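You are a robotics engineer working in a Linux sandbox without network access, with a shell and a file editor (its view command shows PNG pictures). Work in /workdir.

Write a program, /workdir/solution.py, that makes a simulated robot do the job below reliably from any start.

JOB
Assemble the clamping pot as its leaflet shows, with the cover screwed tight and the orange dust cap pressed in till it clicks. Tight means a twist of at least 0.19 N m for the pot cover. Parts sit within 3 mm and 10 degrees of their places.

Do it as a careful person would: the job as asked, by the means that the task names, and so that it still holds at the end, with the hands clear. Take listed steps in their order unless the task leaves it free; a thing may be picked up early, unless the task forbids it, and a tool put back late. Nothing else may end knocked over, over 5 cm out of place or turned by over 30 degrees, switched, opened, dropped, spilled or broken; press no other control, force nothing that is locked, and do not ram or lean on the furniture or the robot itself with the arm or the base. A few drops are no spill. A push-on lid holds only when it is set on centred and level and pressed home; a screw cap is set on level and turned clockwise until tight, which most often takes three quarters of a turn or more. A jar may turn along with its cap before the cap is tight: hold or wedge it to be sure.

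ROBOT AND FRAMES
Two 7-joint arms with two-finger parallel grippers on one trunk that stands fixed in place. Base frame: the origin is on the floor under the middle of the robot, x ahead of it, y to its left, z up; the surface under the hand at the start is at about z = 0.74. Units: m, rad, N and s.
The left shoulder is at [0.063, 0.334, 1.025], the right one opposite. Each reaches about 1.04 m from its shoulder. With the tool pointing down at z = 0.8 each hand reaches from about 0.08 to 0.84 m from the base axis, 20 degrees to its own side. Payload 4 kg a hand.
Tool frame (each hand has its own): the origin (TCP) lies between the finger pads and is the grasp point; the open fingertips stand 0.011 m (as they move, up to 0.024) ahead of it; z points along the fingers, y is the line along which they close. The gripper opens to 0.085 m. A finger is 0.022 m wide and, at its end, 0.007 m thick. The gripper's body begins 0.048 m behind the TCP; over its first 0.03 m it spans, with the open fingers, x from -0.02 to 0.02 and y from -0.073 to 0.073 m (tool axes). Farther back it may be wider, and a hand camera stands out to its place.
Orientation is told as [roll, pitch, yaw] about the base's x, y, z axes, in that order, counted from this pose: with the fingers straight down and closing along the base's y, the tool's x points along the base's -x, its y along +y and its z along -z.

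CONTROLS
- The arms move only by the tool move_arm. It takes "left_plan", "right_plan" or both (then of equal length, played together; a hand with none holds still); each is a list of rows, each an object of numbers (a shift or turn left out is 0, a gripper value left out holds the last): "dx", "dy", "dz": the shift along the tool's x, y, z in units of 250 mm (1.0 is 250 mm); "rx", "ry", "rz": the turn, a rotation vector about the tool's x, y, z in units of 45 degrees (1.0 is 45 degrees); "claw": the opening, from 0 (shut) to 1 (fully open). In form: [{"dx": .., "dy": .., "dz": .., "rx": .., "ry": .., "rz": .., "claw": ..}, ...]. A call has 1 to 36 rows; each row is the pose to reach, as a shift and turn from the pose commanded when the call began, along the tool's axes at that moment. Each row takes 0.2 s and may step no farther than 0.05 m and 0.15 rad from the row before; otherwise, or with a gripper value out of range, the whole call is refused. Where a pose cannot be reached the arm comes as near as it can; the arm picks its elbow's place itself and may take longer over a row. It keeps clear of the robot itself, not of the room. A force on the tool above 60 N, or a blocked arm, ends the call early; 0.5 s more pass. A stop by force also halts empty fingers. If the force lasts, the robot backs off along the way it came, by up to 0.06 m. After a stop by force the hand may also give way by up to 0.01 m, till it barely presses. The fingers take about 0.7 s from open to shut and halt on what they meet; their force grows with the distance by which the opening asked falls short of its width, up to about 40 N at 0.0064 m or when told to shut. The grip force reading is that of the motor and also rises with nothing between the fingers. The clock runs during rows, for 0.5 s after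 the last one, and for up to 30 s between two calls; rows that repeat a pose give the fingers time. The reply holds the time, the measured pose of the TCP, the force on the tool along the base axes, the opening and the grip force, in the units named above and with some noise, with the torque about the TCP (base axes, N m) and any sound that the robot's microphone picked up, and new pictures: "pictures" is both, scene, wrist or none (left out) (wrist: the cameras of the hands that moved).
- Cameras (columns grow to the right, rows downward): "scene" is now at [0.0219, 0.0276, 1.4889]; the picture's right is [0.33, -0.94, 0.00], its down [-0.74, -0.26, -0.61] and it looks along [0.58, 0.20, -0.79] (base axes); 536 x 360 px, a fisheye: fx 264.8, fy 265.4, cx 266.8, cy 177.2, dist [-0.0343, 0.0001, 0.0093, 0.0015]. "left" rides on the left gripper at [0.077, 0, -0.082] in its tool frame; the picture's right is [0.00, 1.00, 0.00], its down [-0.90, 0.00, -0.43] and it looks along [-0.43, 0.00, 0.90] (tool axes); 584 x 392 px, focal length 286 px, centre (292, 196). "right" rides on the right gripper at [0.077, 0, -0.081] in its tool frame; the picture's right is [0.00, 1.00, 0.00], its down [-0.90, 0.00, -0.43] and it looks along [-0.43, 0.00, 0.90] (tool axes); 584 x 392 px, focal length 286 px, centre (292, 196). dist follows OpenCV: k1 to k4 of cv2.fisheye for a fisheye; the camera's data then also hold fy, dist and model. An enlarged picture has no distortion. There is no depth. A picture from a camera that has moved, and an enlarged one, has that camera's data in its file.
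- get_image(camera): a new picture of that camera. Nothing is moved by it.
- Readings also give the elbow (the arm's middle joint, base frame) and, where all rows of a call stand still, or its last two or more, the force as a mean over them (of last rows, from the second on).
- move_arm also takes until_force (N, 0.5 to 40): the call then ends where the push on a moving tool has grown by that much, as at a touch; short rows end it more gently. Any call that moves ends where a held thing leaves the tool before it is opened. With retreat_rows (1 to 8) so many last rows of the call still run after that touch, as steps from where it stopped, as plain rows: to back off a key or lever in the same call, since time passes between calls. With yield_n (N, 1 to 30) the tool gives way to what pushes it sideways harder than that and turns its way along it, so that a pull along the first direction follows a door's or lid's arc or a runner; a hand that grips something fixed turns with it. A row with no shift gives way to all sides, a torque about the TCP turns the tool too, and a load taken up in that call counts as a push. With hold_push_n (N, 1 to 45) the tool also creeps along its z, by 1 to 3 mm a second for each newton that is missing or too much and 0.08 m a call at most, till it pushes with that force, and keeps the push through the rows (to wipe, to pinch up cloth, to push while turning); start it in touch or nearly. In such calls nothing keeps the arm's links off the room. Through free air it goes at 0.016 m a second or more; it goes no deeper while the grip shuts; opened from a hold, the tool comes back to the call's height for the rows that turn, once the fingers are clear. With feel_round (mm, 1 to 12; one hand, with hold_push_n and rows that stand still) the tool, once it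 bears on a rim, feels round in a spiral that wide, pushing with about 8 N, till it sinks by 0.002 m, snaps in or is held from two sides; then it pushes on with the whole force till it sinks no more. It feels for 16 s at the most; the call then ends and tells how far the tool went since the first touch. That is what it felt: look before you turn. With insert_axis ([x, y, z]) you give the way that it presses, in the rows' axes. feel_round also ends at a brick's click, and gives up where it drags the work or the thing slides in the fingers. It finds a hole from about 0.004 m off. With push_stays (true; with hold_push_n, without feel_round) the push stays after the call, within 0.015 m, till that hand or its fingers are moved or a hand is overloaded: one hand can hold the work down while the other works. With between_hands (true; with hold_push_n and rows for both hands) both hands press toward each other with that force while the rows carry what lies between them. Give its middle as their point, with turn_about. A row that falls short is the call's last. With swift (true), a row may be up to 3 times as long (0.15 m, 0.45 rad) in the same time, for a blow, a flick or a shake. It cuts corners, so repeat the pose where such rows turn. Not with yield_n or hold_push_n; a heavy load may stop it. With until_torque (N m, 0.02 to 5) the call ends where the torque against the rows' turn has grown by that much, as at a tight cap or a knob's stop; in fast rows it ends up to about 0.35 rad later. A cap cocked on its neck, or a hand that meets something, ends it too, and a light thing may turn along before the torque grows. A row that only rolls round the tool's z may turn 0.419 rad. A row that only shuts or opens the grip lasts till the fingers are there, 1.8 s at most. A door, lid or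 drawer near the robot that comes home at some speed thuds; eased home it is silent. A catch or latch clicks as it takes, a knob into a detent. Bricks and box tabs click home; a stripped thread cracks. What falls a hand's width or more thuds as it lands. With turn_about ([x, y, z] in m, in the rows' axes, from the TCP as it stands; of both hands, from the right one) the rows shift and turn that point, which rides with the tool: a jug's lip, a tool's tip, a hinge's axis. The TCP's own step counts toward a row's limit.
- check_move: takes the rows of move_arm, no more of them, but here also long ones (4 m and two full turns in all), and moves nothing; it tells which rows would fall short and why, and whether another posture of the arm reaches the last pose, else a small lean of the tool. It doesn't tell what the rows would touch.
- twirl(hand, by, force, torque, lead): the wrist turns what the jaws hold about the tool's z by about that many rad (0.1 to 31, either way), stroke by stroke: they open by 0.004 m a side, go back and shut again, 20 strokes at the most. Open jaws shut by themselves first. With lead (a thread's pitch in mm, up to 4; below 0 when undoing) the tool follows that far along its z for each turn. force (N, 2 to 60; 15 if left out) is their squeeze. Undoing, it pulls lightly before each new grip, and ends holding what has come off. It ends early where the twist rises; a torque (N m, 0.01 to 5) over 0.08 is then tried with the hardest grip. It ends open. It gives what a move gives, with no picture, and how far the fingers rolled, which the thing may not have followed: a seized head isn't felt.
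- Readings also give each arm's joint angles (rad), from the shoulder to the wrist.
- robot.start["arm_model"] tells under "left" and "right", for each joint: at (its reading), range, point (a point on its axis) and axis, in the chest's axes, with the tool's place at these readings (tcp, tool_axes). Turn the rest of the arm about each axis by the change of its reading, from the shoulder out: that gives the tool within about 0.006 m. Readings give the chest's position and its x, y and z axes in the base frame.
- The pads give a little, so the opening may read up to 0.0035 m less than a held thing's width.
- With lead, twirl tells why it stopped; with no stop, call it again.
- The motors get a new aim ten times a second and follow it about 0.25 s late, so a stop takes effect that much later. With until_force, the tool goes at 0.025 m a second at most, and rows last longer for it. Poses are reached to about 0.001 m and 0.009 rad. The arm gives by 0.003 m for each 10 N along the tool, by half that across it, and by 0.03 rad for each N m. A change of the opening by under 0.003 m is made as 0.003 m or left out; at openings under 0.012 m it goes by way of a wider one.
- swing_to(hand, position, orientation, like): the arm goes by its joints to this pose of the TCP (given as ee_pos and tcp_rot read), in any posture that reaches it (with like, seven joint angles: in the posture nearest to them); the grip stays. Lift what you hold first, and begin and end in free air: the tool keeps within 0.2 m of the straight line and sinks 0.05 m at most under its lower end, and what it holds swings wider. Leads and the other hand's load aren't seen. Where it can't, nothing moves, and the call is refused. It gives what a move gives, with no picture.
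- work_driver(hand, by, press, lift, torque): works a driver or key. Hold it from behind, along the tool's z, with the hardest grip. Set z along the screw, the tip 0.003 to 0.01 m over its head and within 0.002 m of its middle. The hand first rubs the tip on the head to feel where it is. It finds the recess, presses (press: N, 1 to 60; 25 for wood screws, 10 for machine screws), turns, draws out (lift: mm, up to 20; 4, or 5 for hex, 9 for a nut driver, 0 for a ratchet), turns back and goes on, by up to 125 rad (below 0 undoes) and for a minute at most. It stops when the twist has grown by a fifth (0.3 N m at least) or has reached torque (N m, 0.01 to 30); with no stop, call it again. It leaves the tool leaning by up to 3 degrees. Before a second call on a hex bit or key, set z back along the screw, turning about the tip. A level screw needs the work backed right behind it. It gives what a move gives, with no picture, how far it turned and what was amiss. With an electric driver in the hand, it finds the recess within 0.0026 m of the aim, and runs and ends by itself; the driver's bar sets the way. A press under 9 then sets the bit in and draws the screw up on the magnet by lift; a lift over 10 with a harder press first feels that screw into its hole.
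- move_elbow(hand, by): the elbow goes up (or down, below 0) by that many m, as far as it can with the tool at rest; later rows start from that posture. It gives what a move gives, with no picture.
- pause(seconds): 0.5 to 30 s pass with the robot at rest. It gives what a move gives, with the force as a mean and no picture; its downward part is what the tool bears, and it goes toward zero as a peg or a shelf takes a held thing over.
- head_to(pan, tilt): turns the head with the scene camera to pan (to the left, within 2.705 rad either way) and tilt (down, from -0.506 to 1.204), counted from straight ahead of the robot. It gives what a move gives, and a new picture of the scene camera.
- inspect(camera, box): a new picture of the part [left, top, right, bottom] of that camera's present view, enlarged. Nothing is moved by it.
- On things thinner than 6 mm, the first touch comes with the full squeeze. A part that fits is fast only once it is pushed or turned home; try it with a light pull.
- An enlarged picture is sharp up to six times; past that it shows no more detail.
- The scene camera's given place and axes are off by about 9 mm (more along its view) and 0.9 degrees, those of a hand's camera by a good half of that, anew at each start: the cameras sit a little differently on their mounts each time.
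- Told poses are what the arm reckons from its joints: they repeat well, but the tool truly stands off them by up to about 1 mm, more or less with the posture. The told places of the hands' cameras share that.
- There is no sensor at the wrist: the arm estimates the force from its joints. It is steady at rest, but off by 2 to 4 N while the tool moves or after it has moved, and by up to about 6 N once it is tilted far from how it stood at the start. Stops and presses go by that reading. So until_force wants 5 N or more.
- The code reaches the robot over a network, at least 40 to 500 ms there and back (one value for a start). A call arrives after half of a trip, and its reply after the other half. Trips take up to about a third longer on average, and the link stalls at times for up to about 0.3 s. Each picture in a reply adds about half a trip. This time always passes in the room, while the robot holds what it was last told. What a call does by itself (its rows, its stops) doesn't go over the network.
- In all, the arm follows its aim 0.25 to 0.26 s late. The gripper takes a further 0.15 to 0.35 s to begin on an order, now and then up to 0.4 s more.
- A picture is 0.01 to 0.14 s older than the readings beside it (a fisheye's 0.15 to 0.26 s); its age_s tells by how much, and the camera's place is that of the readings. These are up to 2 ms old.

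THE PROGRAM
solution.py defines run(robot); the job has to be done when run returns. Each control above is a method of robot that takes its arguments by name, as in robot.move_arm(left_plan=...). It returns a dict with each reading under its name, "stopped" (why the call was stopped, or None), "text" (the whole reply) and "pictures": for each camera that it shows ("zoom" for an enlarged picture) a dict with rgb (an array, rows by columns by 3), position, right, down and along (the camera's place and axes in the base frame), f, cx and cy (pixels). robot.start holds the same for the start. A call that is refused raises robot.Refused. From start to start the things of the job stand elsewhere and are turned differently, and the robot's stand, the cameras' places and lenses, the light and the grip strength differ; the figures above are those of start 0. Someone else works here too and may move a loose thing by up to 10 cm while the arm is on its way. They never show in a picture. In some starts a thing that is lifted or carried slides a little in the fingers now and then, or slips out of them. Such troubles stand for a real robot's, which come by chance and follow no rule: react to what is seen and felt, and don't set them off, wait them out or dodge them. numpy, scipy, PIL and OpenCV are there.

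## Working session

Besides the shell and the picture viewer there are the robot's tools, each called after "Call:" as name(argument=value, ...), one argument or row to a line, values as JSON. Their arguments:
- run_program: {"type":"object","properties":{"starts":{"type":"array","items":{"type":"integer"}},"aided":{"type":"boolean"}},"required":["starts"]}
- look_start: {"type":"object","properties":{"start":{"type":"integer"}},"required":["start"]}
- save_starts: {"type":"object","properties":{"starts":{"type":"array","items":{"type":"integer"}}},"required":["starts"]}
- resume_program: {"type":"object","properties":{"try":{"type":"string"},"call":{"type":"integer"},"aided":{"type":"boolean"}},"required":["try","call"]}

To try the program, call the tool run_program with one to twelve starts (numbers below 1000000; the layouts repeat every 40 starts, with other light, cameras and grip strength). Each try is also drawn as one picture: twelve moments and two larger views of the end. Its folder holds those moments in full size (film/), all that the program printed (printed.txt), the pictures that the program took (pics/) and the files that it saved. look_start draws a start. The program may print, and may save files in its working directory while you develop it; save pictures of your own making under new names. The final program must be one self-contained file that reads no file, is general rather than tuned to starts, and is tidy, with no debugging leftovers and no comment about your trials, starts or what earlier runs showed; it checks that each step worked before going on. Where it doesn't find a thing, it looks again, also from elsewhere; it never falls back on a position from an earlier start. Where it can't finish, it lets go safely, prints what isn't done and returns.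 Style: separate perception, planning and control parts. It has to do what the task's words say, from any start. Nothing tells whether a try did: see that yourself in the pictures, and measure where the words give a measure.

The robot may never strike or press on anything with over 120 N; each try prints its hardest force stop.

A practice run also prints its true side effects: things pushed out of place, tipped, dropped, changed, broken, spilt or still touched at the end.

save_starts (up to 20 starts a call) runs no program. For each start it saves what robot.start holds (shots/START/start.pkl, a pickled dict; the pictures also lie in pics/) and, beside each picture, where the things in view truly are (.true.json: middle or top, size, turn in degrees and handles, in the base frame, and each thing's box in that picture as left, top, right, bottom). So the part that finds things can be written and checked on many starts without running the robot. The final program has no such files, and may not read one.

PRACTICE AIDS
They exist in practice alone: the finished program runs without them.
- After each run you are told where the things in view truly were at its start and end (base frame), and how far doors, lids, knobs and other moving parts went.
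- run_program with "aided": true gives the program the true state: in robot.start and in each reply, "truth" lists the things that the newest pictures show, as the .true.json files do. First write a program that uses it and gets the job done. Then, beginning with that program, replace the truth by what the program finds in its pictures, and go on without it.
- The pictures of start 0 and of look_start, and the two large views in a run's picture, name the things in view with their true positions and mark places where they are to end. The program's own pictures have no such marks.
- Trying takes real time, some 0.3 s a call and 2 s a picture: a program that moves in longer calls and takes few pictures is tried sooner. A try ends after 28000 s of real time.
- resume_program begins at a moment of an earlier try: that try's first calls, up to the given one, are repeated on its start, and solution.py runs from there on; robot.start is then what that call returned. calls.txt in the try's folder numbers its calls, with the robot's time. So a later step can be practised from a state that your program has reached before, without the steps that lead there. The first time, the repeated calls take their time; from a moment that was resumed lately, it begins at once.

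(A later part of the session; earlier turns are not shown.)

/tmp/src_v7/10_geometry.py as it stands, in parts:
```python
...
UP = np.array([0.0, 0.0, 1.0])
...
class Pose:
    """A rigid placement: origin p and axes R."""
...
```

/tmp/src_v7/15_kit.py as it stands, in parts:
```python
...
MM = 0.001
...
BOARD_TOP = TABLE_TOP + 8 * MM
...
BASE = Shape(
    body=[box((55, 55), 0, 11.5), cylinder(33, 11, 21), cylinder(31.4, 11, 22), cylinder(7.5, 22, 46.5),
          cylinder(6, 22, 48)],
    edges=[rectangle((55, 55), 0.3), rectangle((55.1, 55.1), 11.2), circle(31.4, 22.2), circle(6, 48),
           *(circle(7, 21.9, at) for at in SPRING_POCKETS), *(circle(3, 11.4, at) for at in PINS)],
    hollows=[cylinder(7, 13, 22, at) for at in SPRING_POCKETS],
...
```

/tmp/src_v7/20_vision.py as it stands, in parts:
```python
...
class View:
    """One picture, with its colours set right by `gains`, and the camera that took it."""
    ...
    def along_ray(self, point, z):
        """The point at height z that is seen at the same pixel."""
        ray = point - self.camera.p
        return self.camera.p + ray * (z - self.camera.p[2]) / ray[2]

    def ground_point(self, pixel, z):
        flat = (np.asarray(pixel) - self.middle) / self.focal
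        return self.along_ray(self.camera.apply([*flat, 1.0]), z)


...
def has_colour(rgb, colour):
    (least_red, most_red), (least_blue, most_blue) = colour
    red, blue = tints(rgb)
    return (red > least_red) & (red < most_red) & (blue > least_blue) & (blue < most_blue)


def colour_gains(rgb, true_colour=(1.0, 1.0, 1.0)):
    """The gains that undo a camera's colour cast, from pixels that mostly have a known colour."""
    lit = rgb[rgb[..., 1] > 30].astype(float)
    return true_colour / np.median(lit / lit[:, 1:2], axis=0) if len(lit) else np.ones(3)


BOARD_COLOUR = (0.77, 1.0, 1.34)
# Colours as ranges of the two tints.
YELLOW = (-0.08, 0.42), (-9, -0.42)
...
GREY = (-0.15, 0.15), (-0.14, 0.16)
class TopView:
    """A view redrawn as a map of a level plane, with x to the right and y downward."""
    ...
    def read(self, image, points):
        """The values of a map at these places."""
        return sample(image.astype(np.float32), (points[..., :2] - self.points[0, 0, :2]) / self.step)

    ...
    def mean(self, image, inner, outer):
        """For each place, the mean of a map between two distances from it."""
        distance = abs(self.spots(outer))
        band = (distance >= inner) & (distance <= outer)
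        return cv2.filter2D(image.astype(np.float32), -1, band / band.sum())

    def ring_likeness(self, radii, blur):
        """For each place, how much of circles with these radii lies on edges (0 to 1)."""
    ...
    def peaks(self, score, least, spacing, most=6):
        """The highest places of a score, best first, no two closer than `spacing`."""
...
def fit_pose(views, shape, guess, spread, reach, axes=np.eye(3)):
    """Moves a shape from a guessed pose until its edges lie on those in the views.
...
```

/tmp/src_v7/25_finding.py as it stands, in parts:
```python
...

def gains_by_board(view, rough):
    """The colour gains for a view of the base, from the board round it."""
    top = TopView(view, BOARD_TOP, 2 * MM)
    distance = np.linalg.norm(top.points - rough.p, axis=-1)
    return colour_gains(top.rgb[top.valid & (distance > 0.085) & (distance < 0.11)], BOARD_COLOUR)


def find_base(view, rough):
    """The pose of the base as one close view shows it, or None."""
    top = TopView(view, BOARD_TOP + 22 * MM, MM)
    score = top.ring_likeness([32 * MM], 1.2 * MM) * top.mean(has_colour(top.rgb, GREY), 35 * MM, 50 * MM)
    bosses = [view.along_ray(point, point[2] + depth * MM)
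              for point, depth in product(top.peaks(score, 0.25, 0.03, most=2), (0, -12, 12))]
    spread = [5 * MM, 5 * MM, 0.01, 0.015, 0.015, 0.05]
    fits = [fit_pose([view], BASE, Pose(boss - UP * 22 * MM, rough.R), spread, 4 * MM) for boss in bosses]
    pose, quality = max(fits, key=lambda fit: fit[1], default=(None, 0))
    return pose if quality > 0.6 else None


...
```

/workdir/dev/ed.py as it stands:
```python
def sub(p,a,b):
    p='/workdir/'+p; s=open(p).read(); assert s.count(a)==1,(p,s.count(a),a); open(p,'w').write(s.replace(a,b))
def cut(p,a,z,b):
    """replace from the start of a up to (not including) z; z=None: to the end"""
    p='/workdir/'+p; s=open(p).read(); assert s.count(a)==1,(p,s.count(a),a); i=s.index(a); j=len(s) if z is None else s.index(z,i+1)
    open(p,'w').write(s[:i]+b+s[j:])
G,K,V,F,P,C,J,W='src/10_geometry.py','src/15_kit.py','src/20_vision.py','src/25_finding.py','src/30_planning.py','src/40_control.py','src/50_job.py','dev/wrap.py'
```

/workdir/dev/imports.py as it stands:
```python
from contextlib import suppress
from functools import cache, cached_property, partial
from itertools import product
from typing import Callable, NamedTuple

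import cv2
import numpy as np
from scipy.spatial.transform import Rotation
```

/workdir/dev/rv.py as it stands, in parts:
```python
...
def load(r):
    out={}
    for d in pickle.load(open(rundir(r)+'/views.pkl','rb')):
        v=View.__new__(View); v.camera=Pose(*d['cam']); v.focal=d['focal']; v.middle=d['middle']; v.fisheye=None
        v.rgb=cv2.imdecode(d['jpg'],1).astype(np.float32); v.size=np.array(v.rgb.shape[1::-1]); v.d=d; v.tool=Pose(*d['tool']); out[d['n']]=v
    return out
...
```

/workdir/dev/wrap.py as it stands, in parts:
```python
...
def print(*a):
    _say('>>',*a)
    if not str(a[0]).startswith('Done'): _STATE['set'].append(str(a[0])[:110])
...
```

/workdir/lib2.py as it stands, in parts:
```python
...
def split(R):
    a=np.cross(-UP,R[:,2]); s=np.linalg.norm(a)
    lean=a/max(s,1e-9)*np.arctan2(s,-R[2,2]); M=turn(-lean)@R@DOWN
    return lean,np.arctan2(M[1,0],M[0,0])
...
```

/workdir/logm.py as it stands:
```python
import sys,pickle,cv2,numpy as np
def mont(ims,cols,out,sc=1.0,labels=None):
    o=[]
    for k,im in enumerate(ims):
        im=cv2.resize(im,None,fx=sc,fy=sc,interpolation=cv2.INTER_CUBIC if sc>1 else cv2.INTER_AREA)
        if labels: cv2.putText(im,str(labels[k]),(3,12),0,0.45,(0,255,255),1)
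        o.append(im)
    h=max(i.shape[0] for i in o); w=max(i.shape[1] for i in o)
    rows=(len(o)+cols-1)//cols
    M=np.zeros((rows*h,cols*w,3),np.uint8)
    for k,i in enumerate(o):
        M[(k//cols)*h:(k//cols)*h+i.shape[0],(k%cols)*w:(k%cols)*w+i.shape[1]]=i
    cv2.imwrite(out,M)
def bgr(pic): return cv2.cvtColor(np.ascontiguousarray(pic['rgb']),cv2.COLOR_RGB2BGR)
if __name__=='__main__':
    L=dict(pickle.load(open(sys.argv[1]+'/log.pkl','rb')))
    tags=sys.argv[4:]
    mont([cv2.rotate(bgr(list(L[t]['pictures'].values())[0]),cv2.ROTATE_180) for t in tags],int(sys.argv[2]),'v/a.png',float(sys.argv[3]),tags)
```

View /workdir/v/a.png

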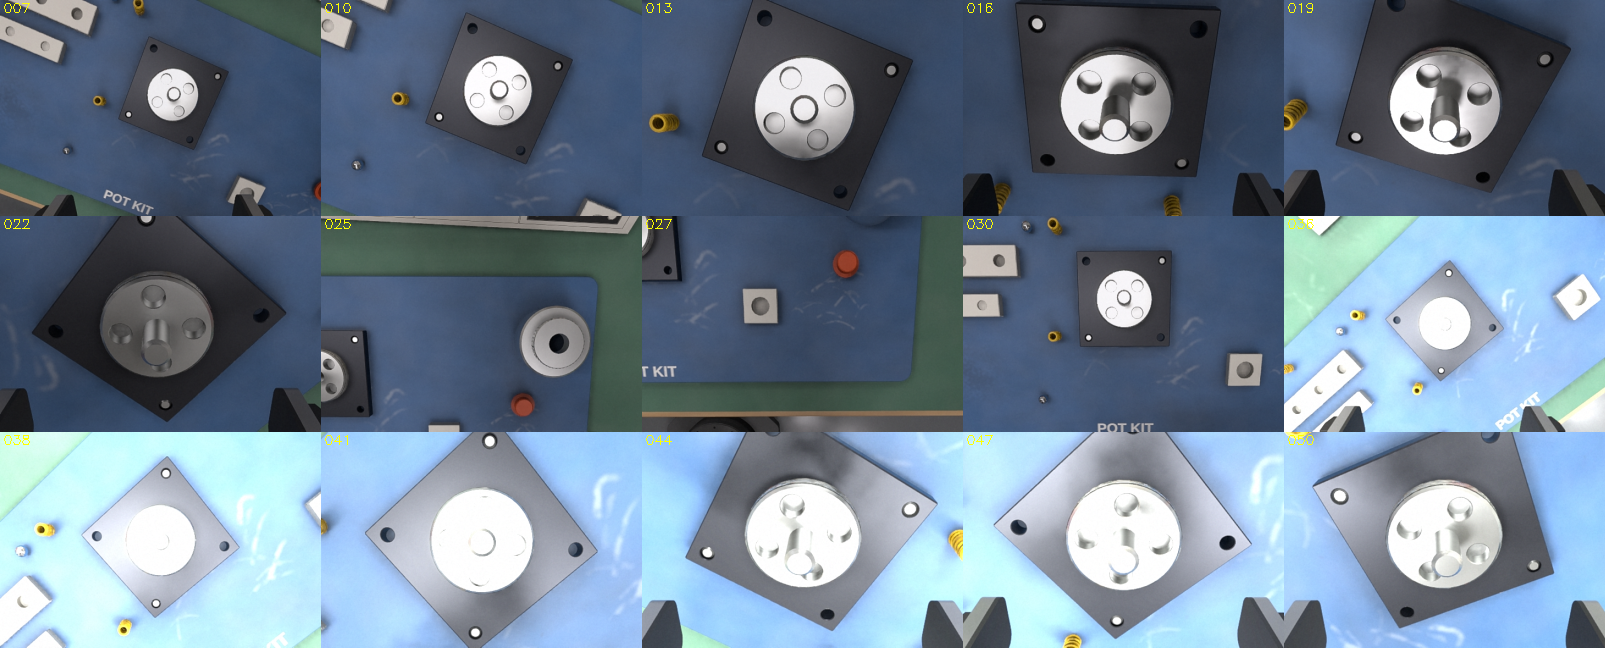

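```bash
cd /workdir && cat > dev/t_bright.py <<'E'
"""brightness of the board in each arm's first look"""
exec(open('/workdir/dev/rv.py').read().split("if __name__")[0])
import json,re
rows={}
for r in sorted(glob.glob('/workdir/runs/*')):
    n=int(r.split('/')[-1][:3]); s=r.split('start')[-1]
    if n<54 or not s.isdigit(): continue
    F=sorted(glob.glob(r+'/pics/*_zoom.png'))
    if len(F)<11: continue
    out=[]
    for f in (F[1],F[10]):
        im=cv2.imread(f)[...,::-1].astype(float); h,w=im.shape[:2]; yy,xx=np.mgrid[:h,:w]; d=np.hypot(xx-w/2,yy-h/2)
        px=im[(d>165)&(d<190)]; out.append(np.median(px,0))
    rows[s]=(r,out)
A=np.array([v[1] for v in rows.values()]); print(A.shape)
for k,side in enumerate(('right','left')):
    print(side,'G percentiles',np.percentile(A[:,k,1],[0,1,5,25,50,75,90,95,99,100]).round())
    for i in np.argsort(-A[:,k,1])[:12]: print('   ',list(rows.values())[i][0].split('/')[-1],A[i,k])
E
python dev/t_bright.py
cat > dev/t_443b.py <<'E'
exec(open('/workdir/dev/rv.py').read().split("if __name__")[0])
import json
D='runs/094_start443/pics/'; base=Pose([.6,-.13,.748])
def get(n,g=1.0):
    f=D+n+'_zoom.png'; d=json.load(open(f[:-3]+'json')); d['rgb']=cv2.imread(f)[...,::-1]; return View(d,g)
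for first,ns in (('007',['010','013','016','019','022']),('036',['038','041','044','047','050'])):
    g=gains_by_board(get(first),base); print('gains',g)
    for gg in (g,1.0):
      for n in ns:
        view=get(n,gg); top = TopView(view, BOARD_TOP + 22 * MM, MM)
        ring=top.ring_likeness([32 * MM], 1.2 * MM); grey=top.mean(has_colour(top.rgb, GREY), 35 * MM, 50 * MM)
        p=top.peaks(ring*(np.linalg.norm((top.points-base.p)[...,:2],axis=-1)<.02),.05,.03,most=1)[0]; rd=lambda im:float(top.read(im,p[None,None])[0,0])
        spread = [5 * MM, 5 * MM, 0.01, 0.015, 0.015, 0.05]
        q=[fit_pose([view], BASE, Pose(view.along_ray(p,p[2]+d*MM) - UP * 22 * MM, base.R), spread, 4 * MM)[1] for d in (0,-12,12)]
        print('  ',n,'ring %.2f grey %.2f'%(rd(ring),rd(grey)),np.round(q,2))
E
python dev/t_443b.py
```

```text
(248, 2, 3)
right G percentiles [ 60.  65.  71.  79.  86.  92.  99. 103. 107. 135.]
    055_start225 [101. 135. 177.]
    090_start413 [ 87. 109. 138.]
    055_start234 [ 79. 107. 152.]
    077_start315 [ 81. 106. 147.]
    090_start394 [ 83. 106. 142.]
    070_start532 [ 82. 106. 141.]
    087_start393 [ 79. 105. 146.]
    094_start442 [ 82. 105. 138.]
    070_start572 [ 77. 104. 136.]
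    083_start347 [ 81. 103. 140.]
    084_start363 [ 79. 103. 140.]
    085_start366 [ 80. 103. 133.]
left G percentiles [ 39.  65.  75.  84.  90.  96. 104. 110. 138. 253.]
    094_start443 [201. 253. 255.]
    093_start431 [133. 166. 204.]
    055_start225 [120. 152. 193.]
    070_start612 [ 95. 123. 165.]
    085_start377 [ 91. 118. 166.]
    083_start353 [ 86. 113. 150.]
    075_start304 [ 84. 112. 152.]
    055_start226 [ 87. 112. 145.]
    092_start432 [ 88. 112. 146.]
    084_start358 [ 85. 112. 148.]
    089_start389 [ 84. 112. 156.]
    068_start258 [ 85. 111. 149.]
gains [0.97340499 1.         0.99746095]
   010 ring 0.99 grey 1.00 [1. 1. 1.]
   013 ring 0.98 grey 1.00 [1. 1. 1.]
   016 ring 0.98 grey 0.98 [0.98 0.98 0.6 ]
   019 ring 0.97 grey 0.98 [0.98 0.97 0.39]
   022 ring 0.94 grey 0.97 [0.92 0.93 0.62]
   010 ring 0.99 grey 1.00 [1. 1. 1.]
   013 ring 0.98 grey 1.00 [1. 1. 1.]
   016 ring 0.98 grey 0.98 [0.98 0.98 0.59]
   019 ring 0.97 grey 0.98 [0.98 0.97 0.41]
   022 ring 0.94 grey 0.97 [0.93 0.92 0.62]
gains [0.9703655  1.         1.15171064]
   038 ring 0.77 grey 0.35 [0.42 0.42 0.42]
   041 ring 0.96 grey -0.00 [0.63 0.63 0.64]
   044 ring 0.97 grey 0.00 [0.83 0.84 0.53]
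   047 ring 0.97 grey 0.02 [0.75 0.69 0.63]
   050 ring 0.97 grey 0.00 [0.86 0.86 0.63]
   038 ring 0.79 grey 1.00 [0.42 0.42 0.42]
   041 ring 0.97 grey 1.00 [0.66 0.65 0.64]
   044 ring 0.97 grey 0.98 [0.85 0.85 0.57]
   047 ring 0.97 grey 0.99 [0.76 0.76 0.65]
   050 ring 0.97 grey 0.98 [0.88 0.88 0.66]
```

```bash
cd /workdir && ls runs/094_start443/pics | head -8; python - <<'E'
exec(open('/workdir/dev/rv.py').read().split("if __name__")[0])
ims=[];lab=[]
for r in ('094_start443','093_start431','055_start225','094_start444'):
    for c in ('left','right'):
        f=f'/workdir/runs/{r}/pics/000_{c}.png'
        if os.path.exists(f): im=cv2.imread(f); ims.append(im); lab.append(r[4:]+c); print(r,c,im.mean((0,1)).round(),np.median(im,(0,1)))
mont(ims,4,'/workdir/v/a.png',.6,lab)
E
```

```text
000_left.json
000_left.png
000_right.json
000_right.png
000_scene.json
000_scene.png
005_scene.json
005_scene.png
094_start443 left [188. 197. 181.] [208. 230. 190.]
094_start443 right [91. 85. 75.] [91. 86. 67.]
093_start431 left [134. 143. 143.] [138. 150. 137.]
093_start431 right [81. 81. 75.] [77. 81. 71.]
055_start225 left [115. 129. 131.] [117. 144. 118.]
055_start225 right [135. 127. 104.] [135. 131.  97.]
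094_start444 left [72. 78. 76.] [71. 82. 66.]
094_start444 right [62. 62. 55.] [61. 61. 49.]
```

View /workdir/v/a.png

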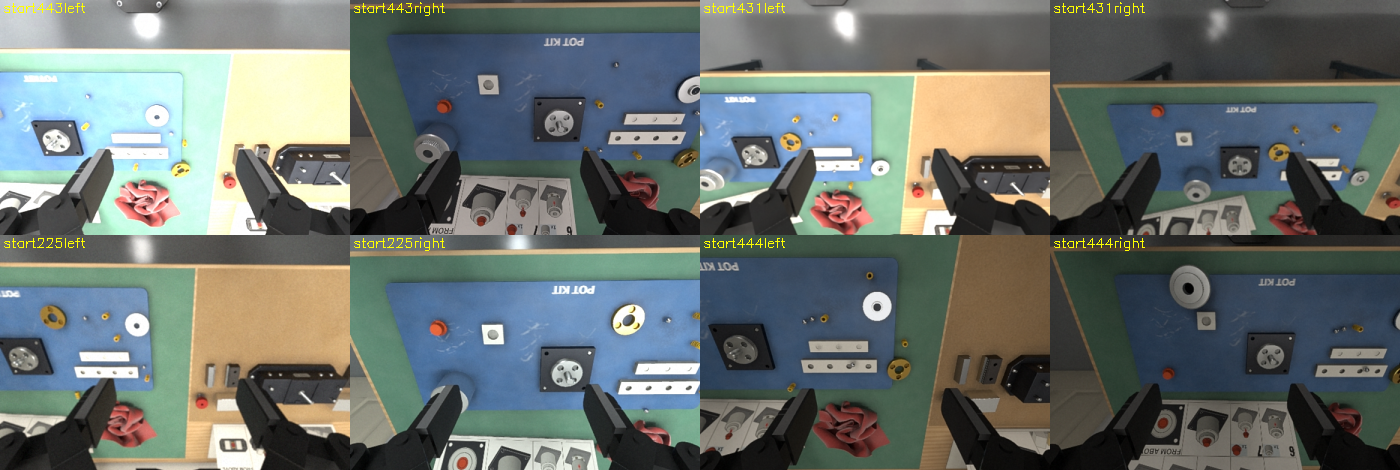

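```bash
cd /workdir && cat > dev/t_plate.py <<'E'
exec(open('/workdir/dev/rv.py').read().split("if __name__")[0])
import json
out=[]
for r in sorted(glob.glob('/workdir/runs/09[0-4]*')):
    F=sorted(glob.glob(r+'/pics/*_zoom.png'))
    for f in (F[1],F[10]):
        d=json.load(open(f[:-3]+'json')); d['rgb']=cv2.imread(f)[...,::-1]; v=View(d)
        c=v.ground_point(v.size/2,BOARD_TOP+.022); base=Pose([*c[:2],BOARD_TOP])
        g=gains_by_board(v,base); top=TopView(v,BOARD_TOP+.011,2*MM); dist=np.linalg.norm((top.points-base.p)[...,:2],axis=-1)
        pl=top.rgb[top.valid&(dist>.04)&(dist<.05)]; out.append([*g,*(np.median(pl/pl[:,1:2],0)*g),np.median(pl[:,1])])
        if '443' in r or '431' in r: print(r,np.round(out[-1],3))
A=np.array(out); print(np.percentile(A,[0,5,50,95,100],axis=0).round(3))
E
python dev/t_plate.py
```

```text
/workdir/runs/092_start431 [ 0.972  1.     1.05   0.961  1.     1.104 84.34 ]
/workdir/runs/092_start431 [  0.951   1.      1.065   0.952   1.      1.107 133.843]
/workdir/runs/093_start431 [ 0.972  1.     1.05   0.961  1.     1.105 84.158]
/workdir/runs/093_start431 [  0.949   1.      1.066   0.951   1.      1.109 134.021]
/workdir/runs/094_start443 [ 0.968  1.     1.002  0.972  1.     1.094 79.194]
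/workdir/runs/094_start443 [  0.959   1.      1.337   0.938   1.      1.426 199.312]
[[  0.857   1.      0.942   0.828   1.      1.076  43.082]
 [  0.927   1.      0.947   0.949   1.      1.085  55.811]
 [  0.99    1.      1.006   0.972   1.      1.097  69.314]
 [  1.046   1.      1.067   0.982   1.      1.138  94.42 ]
 [  1.072   1.      1.337   0.995   1.      1.426 199.312]]
```

```bash
cd /workdir && python - <<'E'
exec(open('dev/ed.py').read())
sub('src/20_vision.py','BOARD_COLOUR = (0.77, 1.0, 1.34)\n','OVEREXPOSED = 235\nBOARD_COLOUR, PLATE_COLOUR = (0.77, 1.0, 1.34), (0.97, 1.0, 1.1)\n')
cut('src/25_finding.py','def gains_by_board','def find_base','''def gains_by_board(view, rough):
    """The colour gains for a view of the base: from the board round it or, if that is overexposed, from its plate."""
    top = TopView(view, BOARD_TOP, 2 * MM)
    distance, readable = np.linalg.norm(top.points - rough.p, axis=-1), top.rgb.max(-1) < OVEREXPOSED
    board, plate = top.valid & (distance > 0.085) & (distance < 0.11), top.valid & (distance < 0.055)
    if np.sum(board & readable) < np.sum(board) / 2:
        return colour_gains(top.rgb[plate & readable], PLATE_COLOUR)
    return colour_gains(top.rgb[board], BOARD_COLOUR)


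''')
E
python dev/t_443b.py | head -18 | tail -7; ./build.sh
```

```text
gains [0.99217578 1.         1.03161043]
   038 ring 0.78 grey 1.00 [0.42 0.42 0.42]
   041 ring 0.96 grey 1.00 [0.64 0.64 0.64]
   044 ring 0.97 grey 0.98 [0.84 0.84 0.58]
   047 ring 0.97 grey 0.99 [0.76 0.76 0.64]
   050 ring 0.97 grey 0.98 [0.87 0.87 0.64]
   038 ring 0.79 grey 1.00 [0.42 0.42 0.42]
2244 solution.py
```

Call:
run_program(
  starts=[443],
)

```text
start 443: the program ran to its end; ended at 978 s after 416 calls; force stops 0; side effects: none; picture: runs/095_start443/film.png
truly, at the start (base frame, m): die spring middle [0.615, 0.218, 0.751], turned -34.0 degrees; die spring middle [0.695, 0.074, 0.759], turned -116.0 degrees; die spring middle [0.558, -0.045, 0.759], turned 50.0 degrees; die spring middle [0.681, -0.052, 0.759], turned 170.0 degrees; pot piston middle [0.528, 0.145, 0.756], turned 103.0 degrees; ball cage middle [0.711, 0.208, 0.752], turned 109.0 degrees; steel ball middle [0.582, 0.181, 0.754], turned -174.0 degrees; steel ball middle [0.477, -0.024, 0.754], turned 120.0 degrees; steel ball middle [0.683, -0.018, 0.754], turned -61.0 degrees; pot cover middle [0.644, -0.407, 0.783], turned -11.0 degrees; dust cap middle [0.562, -0.381, 0.759], turned 123.0 degrees; clamping pot base middle [0.6, -0.13, 0.772], turned -90.0 degrees; pot kit board middle [0.57, -0.13, 0.75], turned -90.0 degrees; leaflet middle [0.874, -0.295, 0.873], turned -93.0 degrees; sliding jaw middle [0.66, 0.378, 0.751], turned 92.0 degrees
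truly, at the end (base frame, m): die spring middle [0.615, -0.146, 0.772], turned -64.0 degrees; die spring middle [0.585, -0.144, 0.772], turned -106.0 degrees; die spring middle [0.586, -0.115, 0.772], turned -20.0 degrees; pot piston middle [0.6, -0.13, 0.791], turned 93.0 degrees; ball cage middle [0.601, -0.131, 0.799], turned 31.0 degrees; steel ball middle [0.582, 0.181, 0.754], turned -174.0 degrees; steel ball middle [0.59, -0.114, 0.804], turned 121.0 degrees; steel ball middle [0.621, -0.13, 0.804], turned -61.0 degrees; pot cover middle [0.644, -0.407, 0.783], turned -11.0 degrees; dust cap middle [0.562, -0.381, 0.759], turned 123.0 degrees; clamping pot base middle [0.6, -0.13, 0.772], turned -90.0 degrees; pot kit board middle [0.57, -0.13, 0.75], turned -90.0 degrees; fixed jaw middle [0.66, 0.442, 0.751], turned 92.0 degrees
onger where it was; Setback: the ball is no longer where it was; Setback: the ball is no longer where it was; Setback: the right arm fell short; Setback: the right arm fell short; Setback: the right arm fell short; Setback: the right arm fell short; Setback: the right arm fell short; Setback: the right arm fell short; Setback: the right arm fell short; Setback: the right arm fell short; Not done: put the three balls into the cage; screw the cover tight; press the dust cap in (the right arm fell
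```

```bash
cd /workdir && cat dev/wrap.py | head -90; cut -c1-210 runs/095_start443/log.txt | tail -130
```

```text
# ---- development logging
import builtins as _b, pickle as _pk, traceback as _tb, time as _time
_LOG=open('log.txt','w'); _VIEWS=[]; _STATE={'job':None,'n':0,'set':[]}
def _say(*a):
    j=_STATE['job']; t=max(x.reading['clock'] for x in j.arms) if j else 0
    _b.print('%6.1f #%d'%(t,_STATE['n']),*a,file=_LOG,flush=True)
def print(*a):
    _say('>>',*a)
    if not str(a[0]).startswith('Done'): _STATE['set'].append(str(a[0])[:110])
def _r(x,n=1): return np.round(np.array(x,float)*1000,n).tolist()
def _ps(p,rel=True):
    b=_STATE['job'].bench.base.p if rel else 0
    return '%s t%.0f y%.0f'%(_r(p.p-b),np.degrees(p.tilt),np.degrees(p.yaw))
def _hook(owner,name,after):
    f=getattr(owner,name) if owner else globals()[name]
    def g(*a,**k):
        r=f(*a,**k)
        try: after(r,*a,**k)
        except Exception: _say('LOGFAIL',_tb.format_exc())
        return r
    setattr(owner,name,g) if owner else globals().__setitem__(name,g)
class _Robot:
    def __init__(s,r): s.r=r; s.start=r.start; s.Refused=r.Refused
    def __getattr__(s,n):
        def g(**k):
            _STATE['n']+=1; o=getattr(s.r,n)(**k)
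            if n=='inspect': _STATE['truth']=o.get('truth')
            h=[l for l in o['text'].split('\n') if l.startswith(('heard','fingers rolled')) or 'since the first' in l]
            if h or (o.get('stopped') and 'force on the tool changed' not in o['stopped']): _say('   ',n,(o.get('stopped') or '')[:110],h,o.get('heard',''))
            return o
        return g
def _look(v,arm,point,field):
    _VIEWS.append(dict(n=_STATE['n'],jpg=cv2.imencode('.png',v.rgb.clip(0,255).astype(np.uint8))[1],cam=(v.camera.p,v.camera.R),focal=v.focal,middle=v.middle,side=arm.side,tool=(arm.pose.p,arm.pose.R),width=arm.width,truth=_STATE.get('truth'),items=[])); v.rec=_VIEWS[-1]
_NAMES={SPRING:'die spring',PISTON:'pot piston',CAGE:'ball cage',BALL:'steel ball',COVER:'pot cover',CAP:'dust cap'}
def _true(v,part,pose):
    T=v.rec['truth'] or []; c=[t for t in T if t['name']==_NAMES[part]]
    if not c or 'B' not in _STATE: return ''
    off=np.r_[(_STATE['B']-_STATE['job'].bench.base.p)[:2],0]; t=min(c,key=lambda t:np.linalg.norm(t['centre']-pose.p))
    return 'ERR%s tilt%s'%(_r(pose.p+off-t['centre']),t['tilt'])
def _item(v,part,pose): v.rec['items'].append((part.name,pose.p,pose.R))
_hook(Arm,'look',_look)
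def _upd(r,bench,v,level=0):
    for s in r: _item(v,s.part,s.pose)
    _say('  see',' '.join('%s%s%s q%.1f'%(s.part.name[:3],_r(s.pose.p-bench.base.p,0 if len(r)>5 else 1),'t%.0f'%np.degrees(s.pose.tilt) if s.pose.tilt>.05 else '',s.quality) for s in r).replace('.0,',',').replace('.0]',']').replace(', ',','))
_hook(Bench,'update',_upd)
_hook(None,'calibrate',lambda r,V,P:_say('cal',len(V),_r(r[0].p),_r(Rotation.from_matrix(r[0].R).as_rotvec()),_ps(r[1],0),'yaw %.4f q%.2f'%(r[1].yaw,r[2])))
def _meas(r,a,b,bench,seen): _item(b,r.part,r.pose); _say('  measure',r.part.name,_ps(r.pose),'d',_r(r.pose.p-seen.pose.p),'q%.2f'%r.quality,_true(b,r.part,r.pose))
_hook(None,'measure',_meas)
def _slip(v,part,tool,held):
    T=v.rec['truth'] or []; c=[t for t in T if t['name']==_NAMES[part]]; v.rec['held']=(part.name,held.p,held.R)
    if not c or 'B' not in _STATE: return ''
    off=np.r_[(_STATE['B']-_STATE['job'].bench.base.p)[:2],0]; p=(tool@held).p; t=min(c,key=lambda t:np.linalg.norm(t['centre']-p))
    return 'TRUEd%s'%_r(tool.local(t['centre']-off)-held.p)
def _hand(r,v,part,tool,held): _item(v,part,tool@r[0]); _say('  inhand d',_r(r[0].p-held.p),'rot %.1f'%np.degrees(angle_between(r[0].R,held.R)),'q%.2f'%r[1],_true(v,part,tool@r[0]),_slip(v,part,tool,held))
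_hook(None,'measure_in_hand',_hand)
_hook(None,'find_tucked_ball',lambda r,v,b,p:_say('  tucked',r and (_ps(r.pose),round(r.quality,2),_true(v,BALL,r.pose))))
_hook(None,'find_clutter',lambda r,v,b,s:r and _say('  clutter',[round(float(x.aside(s.pose.p))*1000) for x in r]))
_hook(Job,'close_in',lambda m,*a:_say('MOVE',m.seen.part.name,m.arm.side,'final' if m.final else 'aside','merit %.1f open %.0f'%(m.merit,m.opening*1000),'pick',_ps(m.pick),'place',_ps(m.place)))
_hook(Arm,'feel_to',lambda r,arm,z,step,force:_say('  feel',r,'dz %.1f'%((arm.pose.p[2]-z)*1000),'dxy',_r((arm.pose.p-arm.aim.p)[:2]),'F',np.round(arm.read('ft_force')).tolist()))
_hook(Arm,'home_in',lambda r,arm,g:np.linalg.norm(arm.pose.p-g.p)>.0004 and _say('  home',_r(arm.pose.p-g.p),'%.3f'%angle_between(arm.pose.R,g.R)))
_hook(Arm,'set_fingers',lambda r,arm,w:_say('  fingers %.1f -> %.1f'%(w*1000,arm.width*1000)))
_hook(Arm,'park',lambda r,arm:_say('park',arm.side,np.round(arm.read('joint angles'),2).tolist()))
_hook(Job,'empty_seats',lambda r,*a:_say('  empty',len(r)))
_hook(Job,'prepare',lambda r,j:_say('board yaw %.4f'%j.bench.base.yaw,'offset',_r(j.arms[1].offset)))
_hook(None,'height_over',lambda r,v,part,seat:_say('  height',r and round(r*1000,1),_true(v,part,seat)))
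_init=Job.__init__
def _ini(s,r): _init(s,r); _STATE['job']=s
Job.__init__=_ini
_Set=Setback.__init__
def _seti(s,*a):
    _Set(s,*a); j=_STATE['job']; _say('   !',a[0],'q',np.round(j.arm.read('joint angles'),2).tolist(),'at',_r(j.arm.pose.p,0))
Setback.__init__=_seti
_run=run
def run(robot):
    for t in robot.start.get('truth',[]):
        if t['name']=='clamping pot base': _STATE['B']=np.array(t['centre'])
    try: _run(_Robot(robot))
    except Exception: _say(_tb.format_exc()); _STATE['set'].append('CRASH '+_tb.format_exc()[-300:])
    _pk.dump(_VIEWS,open('views.pkl','wb')); _say('end cpu %.0f'%_time.process_time())
    _b.print('; '.join(_STATE['set'])[-500:] or 'clean')
 592.5 #257   empty 1
 596.7 #259   see cov[45.3,-277.8,35.6] q0.9 dus[-37.6,-253.9,11.4] q0.7
 601.5 #261   see dus[-36.9,-249.9,11.6]t6 q0.7
 606.5 #263   see 
 614.0 #265 park right [-0.68, 0.14, 0.06, 1.77, -0.01, 1.22, 0.03]
 618.6 #267   see 
 622.9 #269   see 
 626.7 #271   see 
 631.6 #273   see 
 636.2 #275   see 
 640.9 #277   see 
 648.6 #279 park left [-0.57, 0.14, 0.17, 1.77, -0.03, 1.23, 0.04]
 652.6 #281   see 
 657.6 #283   see cov[42.3,-275.1,34.4] q0.9 dus[-40.5,-251.3,10.9] q0.7
 663.4 #285   see 
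 671.3 #287   tucked None
 675.6 #289   tucked None
 680.4 #291   tucked None
 688.5 #293   tucked None
 694.2 #294    ! the right arm fell short q [0.44, 0.81, -0.02, 1.62, 3.08, -0.12, 3.04] at [669.0, -29.0, 816.0]
 694.2 #294 >> Setback: the right arm fell short
 700.7 #296    ! the right arm fell short q [-0.46, 0.32, -0.19, 2.1, 3.04, -0.6, 3.09] at [428.0, -408.0, 885.0]
 702.6 #297    ! the right arm fell short q [-0.32, 0.36, -0.14, 2.01, 3.08, -0.61, 3.05] at [470.0, -388.0, 888.0]
 704.2 #298    ! the right arm fell short q [-0.31, 0.32, -0.15, 2.01, 3.08, -0.65, 3.05] at [467.0, -381.0, 905.0]
 707.9 #300   see 
 713.1 #301    ! the right arm fell short q [0.2, 0.08, 0.61, 1.94, 3.06, -1.07, 3.06] at [382.0, -440.0, 1002.0]
 714.8 #302    ! the right arm fell short q [0.2, 0.08, 0.61, 1.94, 3.06, -1.07, 3.06] at [381.0, -444.0, 1002.0]
 716.5 #303    ! the right arm fell short q [0.19, 0.08, 0.62, 1.94, 3.06, -1.07, 3.07] at [379.0, -449.0, 1001.0]
 718.1 #304    ! the right arm fell short q [0.17, 0.09, 0.63, 1.94, 3.05, -1.08, 3.07] at [376.0, -456.0, 1001.0]
 719.7 #305    ! the right arm fell short q [0.06, 0.09, 0.52, 1.93, 3.06, -1.08, 3.06] at [375.0, -459.0, 1001.0]
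 721.4 #306    ! the right arm fell short q [0.06, 0.09, 0.53, 1.93, 3.06, -1.08, 3.06] at [373.0, -463.0, 1001.0]
 725.9 #308   see 
 729.0 #309    ! the right arm fell short q [1.65, 0.11, 1.53, 2.01, 3.06, -0.98, 3.06] at [396.0, -261.0, 1001.0]
 733.1 #311   see 
 736.8 #312    ! the right arm fell short q [0.46, 0.65, 0.26, 1.25, 3.06, -1.0, 3.06] at [667.0, -164.0, 964.0]
 736.8 #312 >> Setback: the right arm fell short
 740.2 #313    ! the right arm fell short q [-0.12, 0.23, 0.19, 1.89, 3.06, -0.93, 3.06] at [440.0, -430.0, 962.0]
 742.0 #314    ! the right arm fell short q [-0.07, 0.28, 0.15, 1.83, 3.06, -0.92, 3.05] at [478.0, -404.0, 963.0]
 743.6 #315    ! the right arm fell short q [-0.07, 0.27, 0.15, 1.83, 3.06, -0.92, 3.06] at [478.0, -404.0, 963.0]
 747.2 #317   see 
 752.2 #318    ! the right arm fell short q [0.2, 0.08, 0.59, 1.94, 3.06, -1.06, 3.07] at [386.0, -437.0, 1001.0]
 753.8 #319    ! the right arm fell short q [0.19, 0.09, 0.59, 1.94, 3.06, -1.07, 3.06] at [384.0, -440.0, 1001.0]
 755.5 #320    ! the right arm fell short q [0.18, 0.09, 0.6, 1.93, 3.06, -1.08, 3.06] at [383.0, -444.0, 1001.0]
 757.0 #321    ! the right arm fell short q [0.18, 0.09, 0.61, 1.94, 3.06, -1.07, 3.06] at [381.0, -448.0, 1001.0]
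 758.6 #322    ! the right arm fell short q [0.17, 0.09, 0.61, 1.94, 3.05, -1.07, 3.07] at [379.0, -452.0, 1001.0]
 760.3 #323    ! the right arm fell short q [0.16, 0.09, 0.62, 1.93, 3.05, -1.08, 3.07] at [378.0, -456.0, 1001.0]
 764.6 #325   see 
 767.9 #326    ! the right arm fell short q [1.66, 0.11, 1.57, 2.02, 3.06, -0.98, 3.06] at [397.0, -266.0, 1001.0]
 771.9 #328   see 
 775.5 #329    ! the right arm fell short q [0.46, 0.65, 0.26, 1.26, 3.07, -0.99, 3.06] at [666.0, -163.0, 963.0]
 775.5 #329 >> Setback: the right arm fell short
 778.9 #330    ! the right arm fell short q [-0.11, 0.23, 0.2, 1.89, 3.05, -0.93, 3.06] at [441.0, -429.0, 962.0]
 780.7 #331    ! the right arm fell short q [-0.07, 0.27, 0.17, 1.85, 3.06, -0.92, 3.06] at [469.0, -411.0, 962.0]
 782.4 #332    ! the right arm fell short q [-0.07, 0.26, 0.17, 1.85, 3.06, -0.92, 3.06] at [469.0, -407.0, 962.0]
 786.1 #334   see 
 791.2 #335    ! the right arm fell short q [0.17, 0.08, 0.56, 1.94, 3.06, -1.06, 3.06] at [384.0, -437.0, 1001.0]
 792.9 #336    ! the right arm fell short q [0.17, 0.08, 0.57, 1.94, 3.06, -1.06, 3.06] at [383.0, -440.0, 1001.0]
 794.5 #337    ! the right arm fell short q [0.16, 0.09, 0.57, 1.94, 3.06, -1.07, 3.06] at [382.0, -444.0, 1001.0]
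 796.1 #338    ! the right arm fell short q [0.15, 0.09, 0.58, 1.94, 3.06, -1.07, 3.07] at [380.0, -449.0, 1001.0]
 797.7 #339    ! the right arm fell short q [0.14, 0.09, 0.58, 1.94, 3.06, -1.07, 3.07] at [378.0, -452.0, 1001.0]
 799.3 #340    ! the right arm fell short q [0.13, 0.1, 0.59, 1.93, 3.05, -1.08, 3.08] at [377.0, -456.0, 1001.0]
 804.0 #342   see 
 807.2 #343    ! the right arm fell short q [1.68, 0.12, 1.56, 2.01, 3.06, -0.98, 3.05] at [395.0, -261.0, 1001.0]
 811.3 #345   see 
 814.9 #346    ! the right arm fell short q [0.48, 0.64, 0.28, 1.26, 3.06, -0.99, 3.06] at [666.0, -161.0, 965.0]
 814.9 #346 >> Setback: the right arm fell short
 818.3 #347    ! the right arm fell short q [-0.09, 0.23, 0.21, 1.88, 3.06, -0.94, 3.06] at [444.0, -427.0, 965.0]
 820.2 #348    ! the right arm fell short q [-0.06, 0.26, 0.18, 1.84, 3.06, -0.92, 3.07] at [471.0, -409.0, 965.0]
 821.8 #349    ! the right arm fell short q [-0.06, 0.26, 0.18, 1.84, 3.06, -0.92, 3.06] at [471.0, -405.0, 965.0]
 825.4 #351   see 
 831.0 #352    ! the right arm fell short q [0.17, 0.08, 0.57, 1.94, 3.06, -1.06, 3.06] at [382.0, -441.0, 1000.0]
 832.5 #353    ! the right arm fell short q [0.16, 0.08, 0.58, 1.94, 3.06, -1.06, 3.07] at [381.0, -445.0, 1000.0]
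 834.2 #354    ! the right arm fell short q [0.16, 0.09, 0.58, 1.94, 3.06, -1.08, 3.06] at [379.0, -448.0, 1000.0]
 835.7 #355    ! the right arm fell short q [0.15, 0.09, 0.59, 1.94, 3.06, -1.08, 3.07] at [378.0, -452.0, 1000.0]
 837.4 #356    ! the right arm fell short q [0.14, 0.09, 0.6, 1.94, 3.06, -1.08, 3.07] at [376.0, -456.0, 1000.0]
 839.0 #357    ! the right arm fell short q [0.02, 0.1, 0.48, 1.92, 3.06, -1.09, 3.06] at [375.0, -460.0, 1001.0]
 843.5 #359   see 
 846.8 #360    ! the right arm fell short q [1.68, 0.12, 1.57, 2.02, 3.06, -0.98, 3.06] at [395.0, -261.0, 1000.0]
 850.8 #362   see 
 854.4 #363    ! the right arm fell short q [0.47, 0.64, 0.27, 1.26, 3.06, -1.0, 3.06] at [667.0, -163.0, 966.0]
 854.4 #363 >> Setback: the right arm fell short
 857.9 #364    ! the right arm fell short q [-0.1, 0.22, 0.22, 1.89, 3.06, -0.95, 3.06] at [437.0, -434.0, 965.0]
 859.9 #365    ! the right arm fell short q [-0.05, 0.27, 0.18, 1.83, 3.06, -0.93, 3.06] at [476.0, -408.0, 966.0]
 861.4 #366    ! the right arm fell short q [-0.05, 0.27, 0.18, 1.83, 3.06, -0.93, 3.06] at [474.0, -406.0, 966.0]
 865.1 #368   see 
 870.3 #369    ! the right arm fell short q [0.12, 0.08, 0.52, 1.94, 3.06, -1.06, 3.07] at [383.0, -441.0, 1000.0]
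 871.9 #370    ! the right arm fell short q [0.12, 0.08, 0.53, 1.95, 3.06, -1.06, 3.06] at [382.0, -445.0, 999.0]
 873.5 #371    ! the right arm fell short q [0.11, 0.09, 0.54, 1.94, 3.06, -1.07, 3.06] at [379.0, -448.0, 999.0]
 875.2 #372    ! the right arm fell short q [0.1, 0.09, 0.54, 1.94, 3.06, -1.07, 3.07] at [378.0, -452.0, 1000.0]
 876.8 #373    ! the right arm fell short q [0.1, 0.09, 0.55, 1.94, 3.06, -1.08, 3.06] at [377.0, -456.0, 999.0]
 878.5 #374    ! the right arm fell short q [0.09, 0.09, 0.55, 1.94, 3.06, -1.08, 3.06] at [375.0, -459.0, 1000.0]
 883.0 #376   see 
 886.3 #377    ! the right arm fell short q [1.67, 0.12, 1.58, 2.02, 3.05, -0.98, 3.07] at [397.0, -267.0, 1001.0]
 890.3 #379   see 
 893.9 #380    ! the right arm fell short q [0.46, 0.65, 0.27, 1.26, 3.05, -0.99, 3.06] at [666.0, -164.0, 963.0]
 893.9 #380 >> Setback: the right arm fell short
 897.3 #381    ! the right arm fell short q [-0.1, 0.22, 0.22, 1.9, 3.06, -0.94, 3.06] at [436.0, -434.0, 963.0]
 899.1 #382    ! the right arm fell short q [-0.05, 0.27, 0.18, 1.83, 3.06, -0.92, 3.06] at [476.0, -408.0, 964.0]
 900.7 #383    ! the right arm fell short q [-0.05, 0.27, 0.18, 1.84, 3.06, -0.92, 3.05] at [475.0, -407.0, 964.0]
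 904.3 #385   see 
 909.6 #386    ! the right arm fell short q [0.17, 0.08, 0.56, 1.94, 3.06, -1.06, 3.07] at [384.0, -436.0, 1000.0]
 911.2 #387    ! the right arm fell short q [0.16, 0.08, 0.56, 1.94, 3.06, -1.06, 3.06] at [383.0, -440.0, 1001.0]
 912.8 #388    ! the right arm fell short q [0.16, 0.08, 0.57, 1.95, 3.06, -1.06, 3.07] at [381.0, -444.0, 1001.0]
 914.5 #389    ! the right arm fell short q [0.15, 0.09, 0.58, 1.94, 3.06, -1.07, 3.06] at [379.0, -448.0, 1000.0]
 916.1 #390    ! the right arm fell short q [0.14, 0.09, 0.58, 1.94, 3.06, -1.07, 3.07] at [378.0, -452.0, 1000.0]
 917.7 #391    ! the right arm fell short q [0.13, 0.09, 0.59, 1.94, 3.06, -1.07, 3.07] at [376.0, -456.0, 1000.0]
 922.2 #393   see 
 925.5 #394    ! the right arm fell short q [1.62, 0.11, 1.51, 2.01, 3.07, -0.98, 3.06] at [398.0, -264.0, 1001.0]
 929.5 #396   see 
 933.0 #397    ! the right arm fell short q [0.46, 0.65, 0.26, 1.26, 3.07, -0.99, 3.05] at [667.0, -163.0, 961.0]
 933.0 #397 >> Setback: the right arm fell short
 936.5 #398    ! the right arm fell short q [-0.1, 0.24, 0.2, 1.89, 3.06, -0.93, 3.06] at [444.0, -428.0, 961.0]
 938.4 #399    ! the right arm fell short q [-0.07, 0.27, 0.17, 1.84, 3.06, -0.92, 3.06] at [472.0, -410.0, 962.0]
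 940.1 #400    ! the right arm fell short q [-0.07, 0.26, 0.16, 1.85, 3.06, -0.9, 3.06] at [472.0, -407.0, 961.0]
 943.6 #402   see 
 948.9 #403    ! the right arm fell short q [0.15, 0.08, 0.55, 1.94, 3.06, -1.06, 3.06] at [382.0, -441.0, 1001.0]
 950.5 #404    ! the right arm fell short q [0.14, 0.09, 0.56, 1.94, 3.06, -1.07, 3.06] at [381.0, -444.0, 1001.0]
 952.1 #405    ! the right arm fell short q [0.14, 0.09, 0.56, 1.94, 3.06, -1.07, 3.06] at [380.0, -448.0, 1001.0]
 953.7 #406    ! the right arm fell short q [0.13, 0.09, 0.57, 1.93, 3.06, -1.08, 3.07] at [378.0, -452.0, 1001.0]
 955.4 #407    ! the right arm fell short q [0.12, 0.09, 0.57, 1.93, 3.05, -1.08, 3.07] at [376.0, -456.0, 1001.0]
 957.0 #408    ! the right arm fell short q [0.11, 0.09, 0.58, 1.93, 3.05, -1.08, 3.08] at [375.0, -459.0, 1001.0]
 961.6 #410   see 
 964.8 #411    ! the right arm fell short q [1.65, 0.12, 1.54, 2.01, 3.06, -0.98, 3.06] at [396.0, -262.0, 1001.0]
 968.8 #413   see 
 972.4 #414    ! the right arm fell short q [0.47, 0.65, 0.27, 1.26, 3.06, -1.0, 3.06] at [667.0, -164.0, 965.0]
 972.4 #414 >> Setback: the right arm fell short
 975.9 #415    ! the right arm fell short q [-0.1, 0.23, 0.2, 1.88, 3.06, -0.94, 3.06] at [444.0, -429.0, 964.0]
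 975.9 #415 >> Not done: put the three balls into the cage; screw the cover tight; press the dust cap in (the right arm fell short).
 977.6 #416    ! the right arm fell short q [-0.11, 0.23, 0.21, 1.89, 3.06, -0.94, 3.06] at [437.0, -436.0, 964.0]
 977.6 #416 end cpu 57
```

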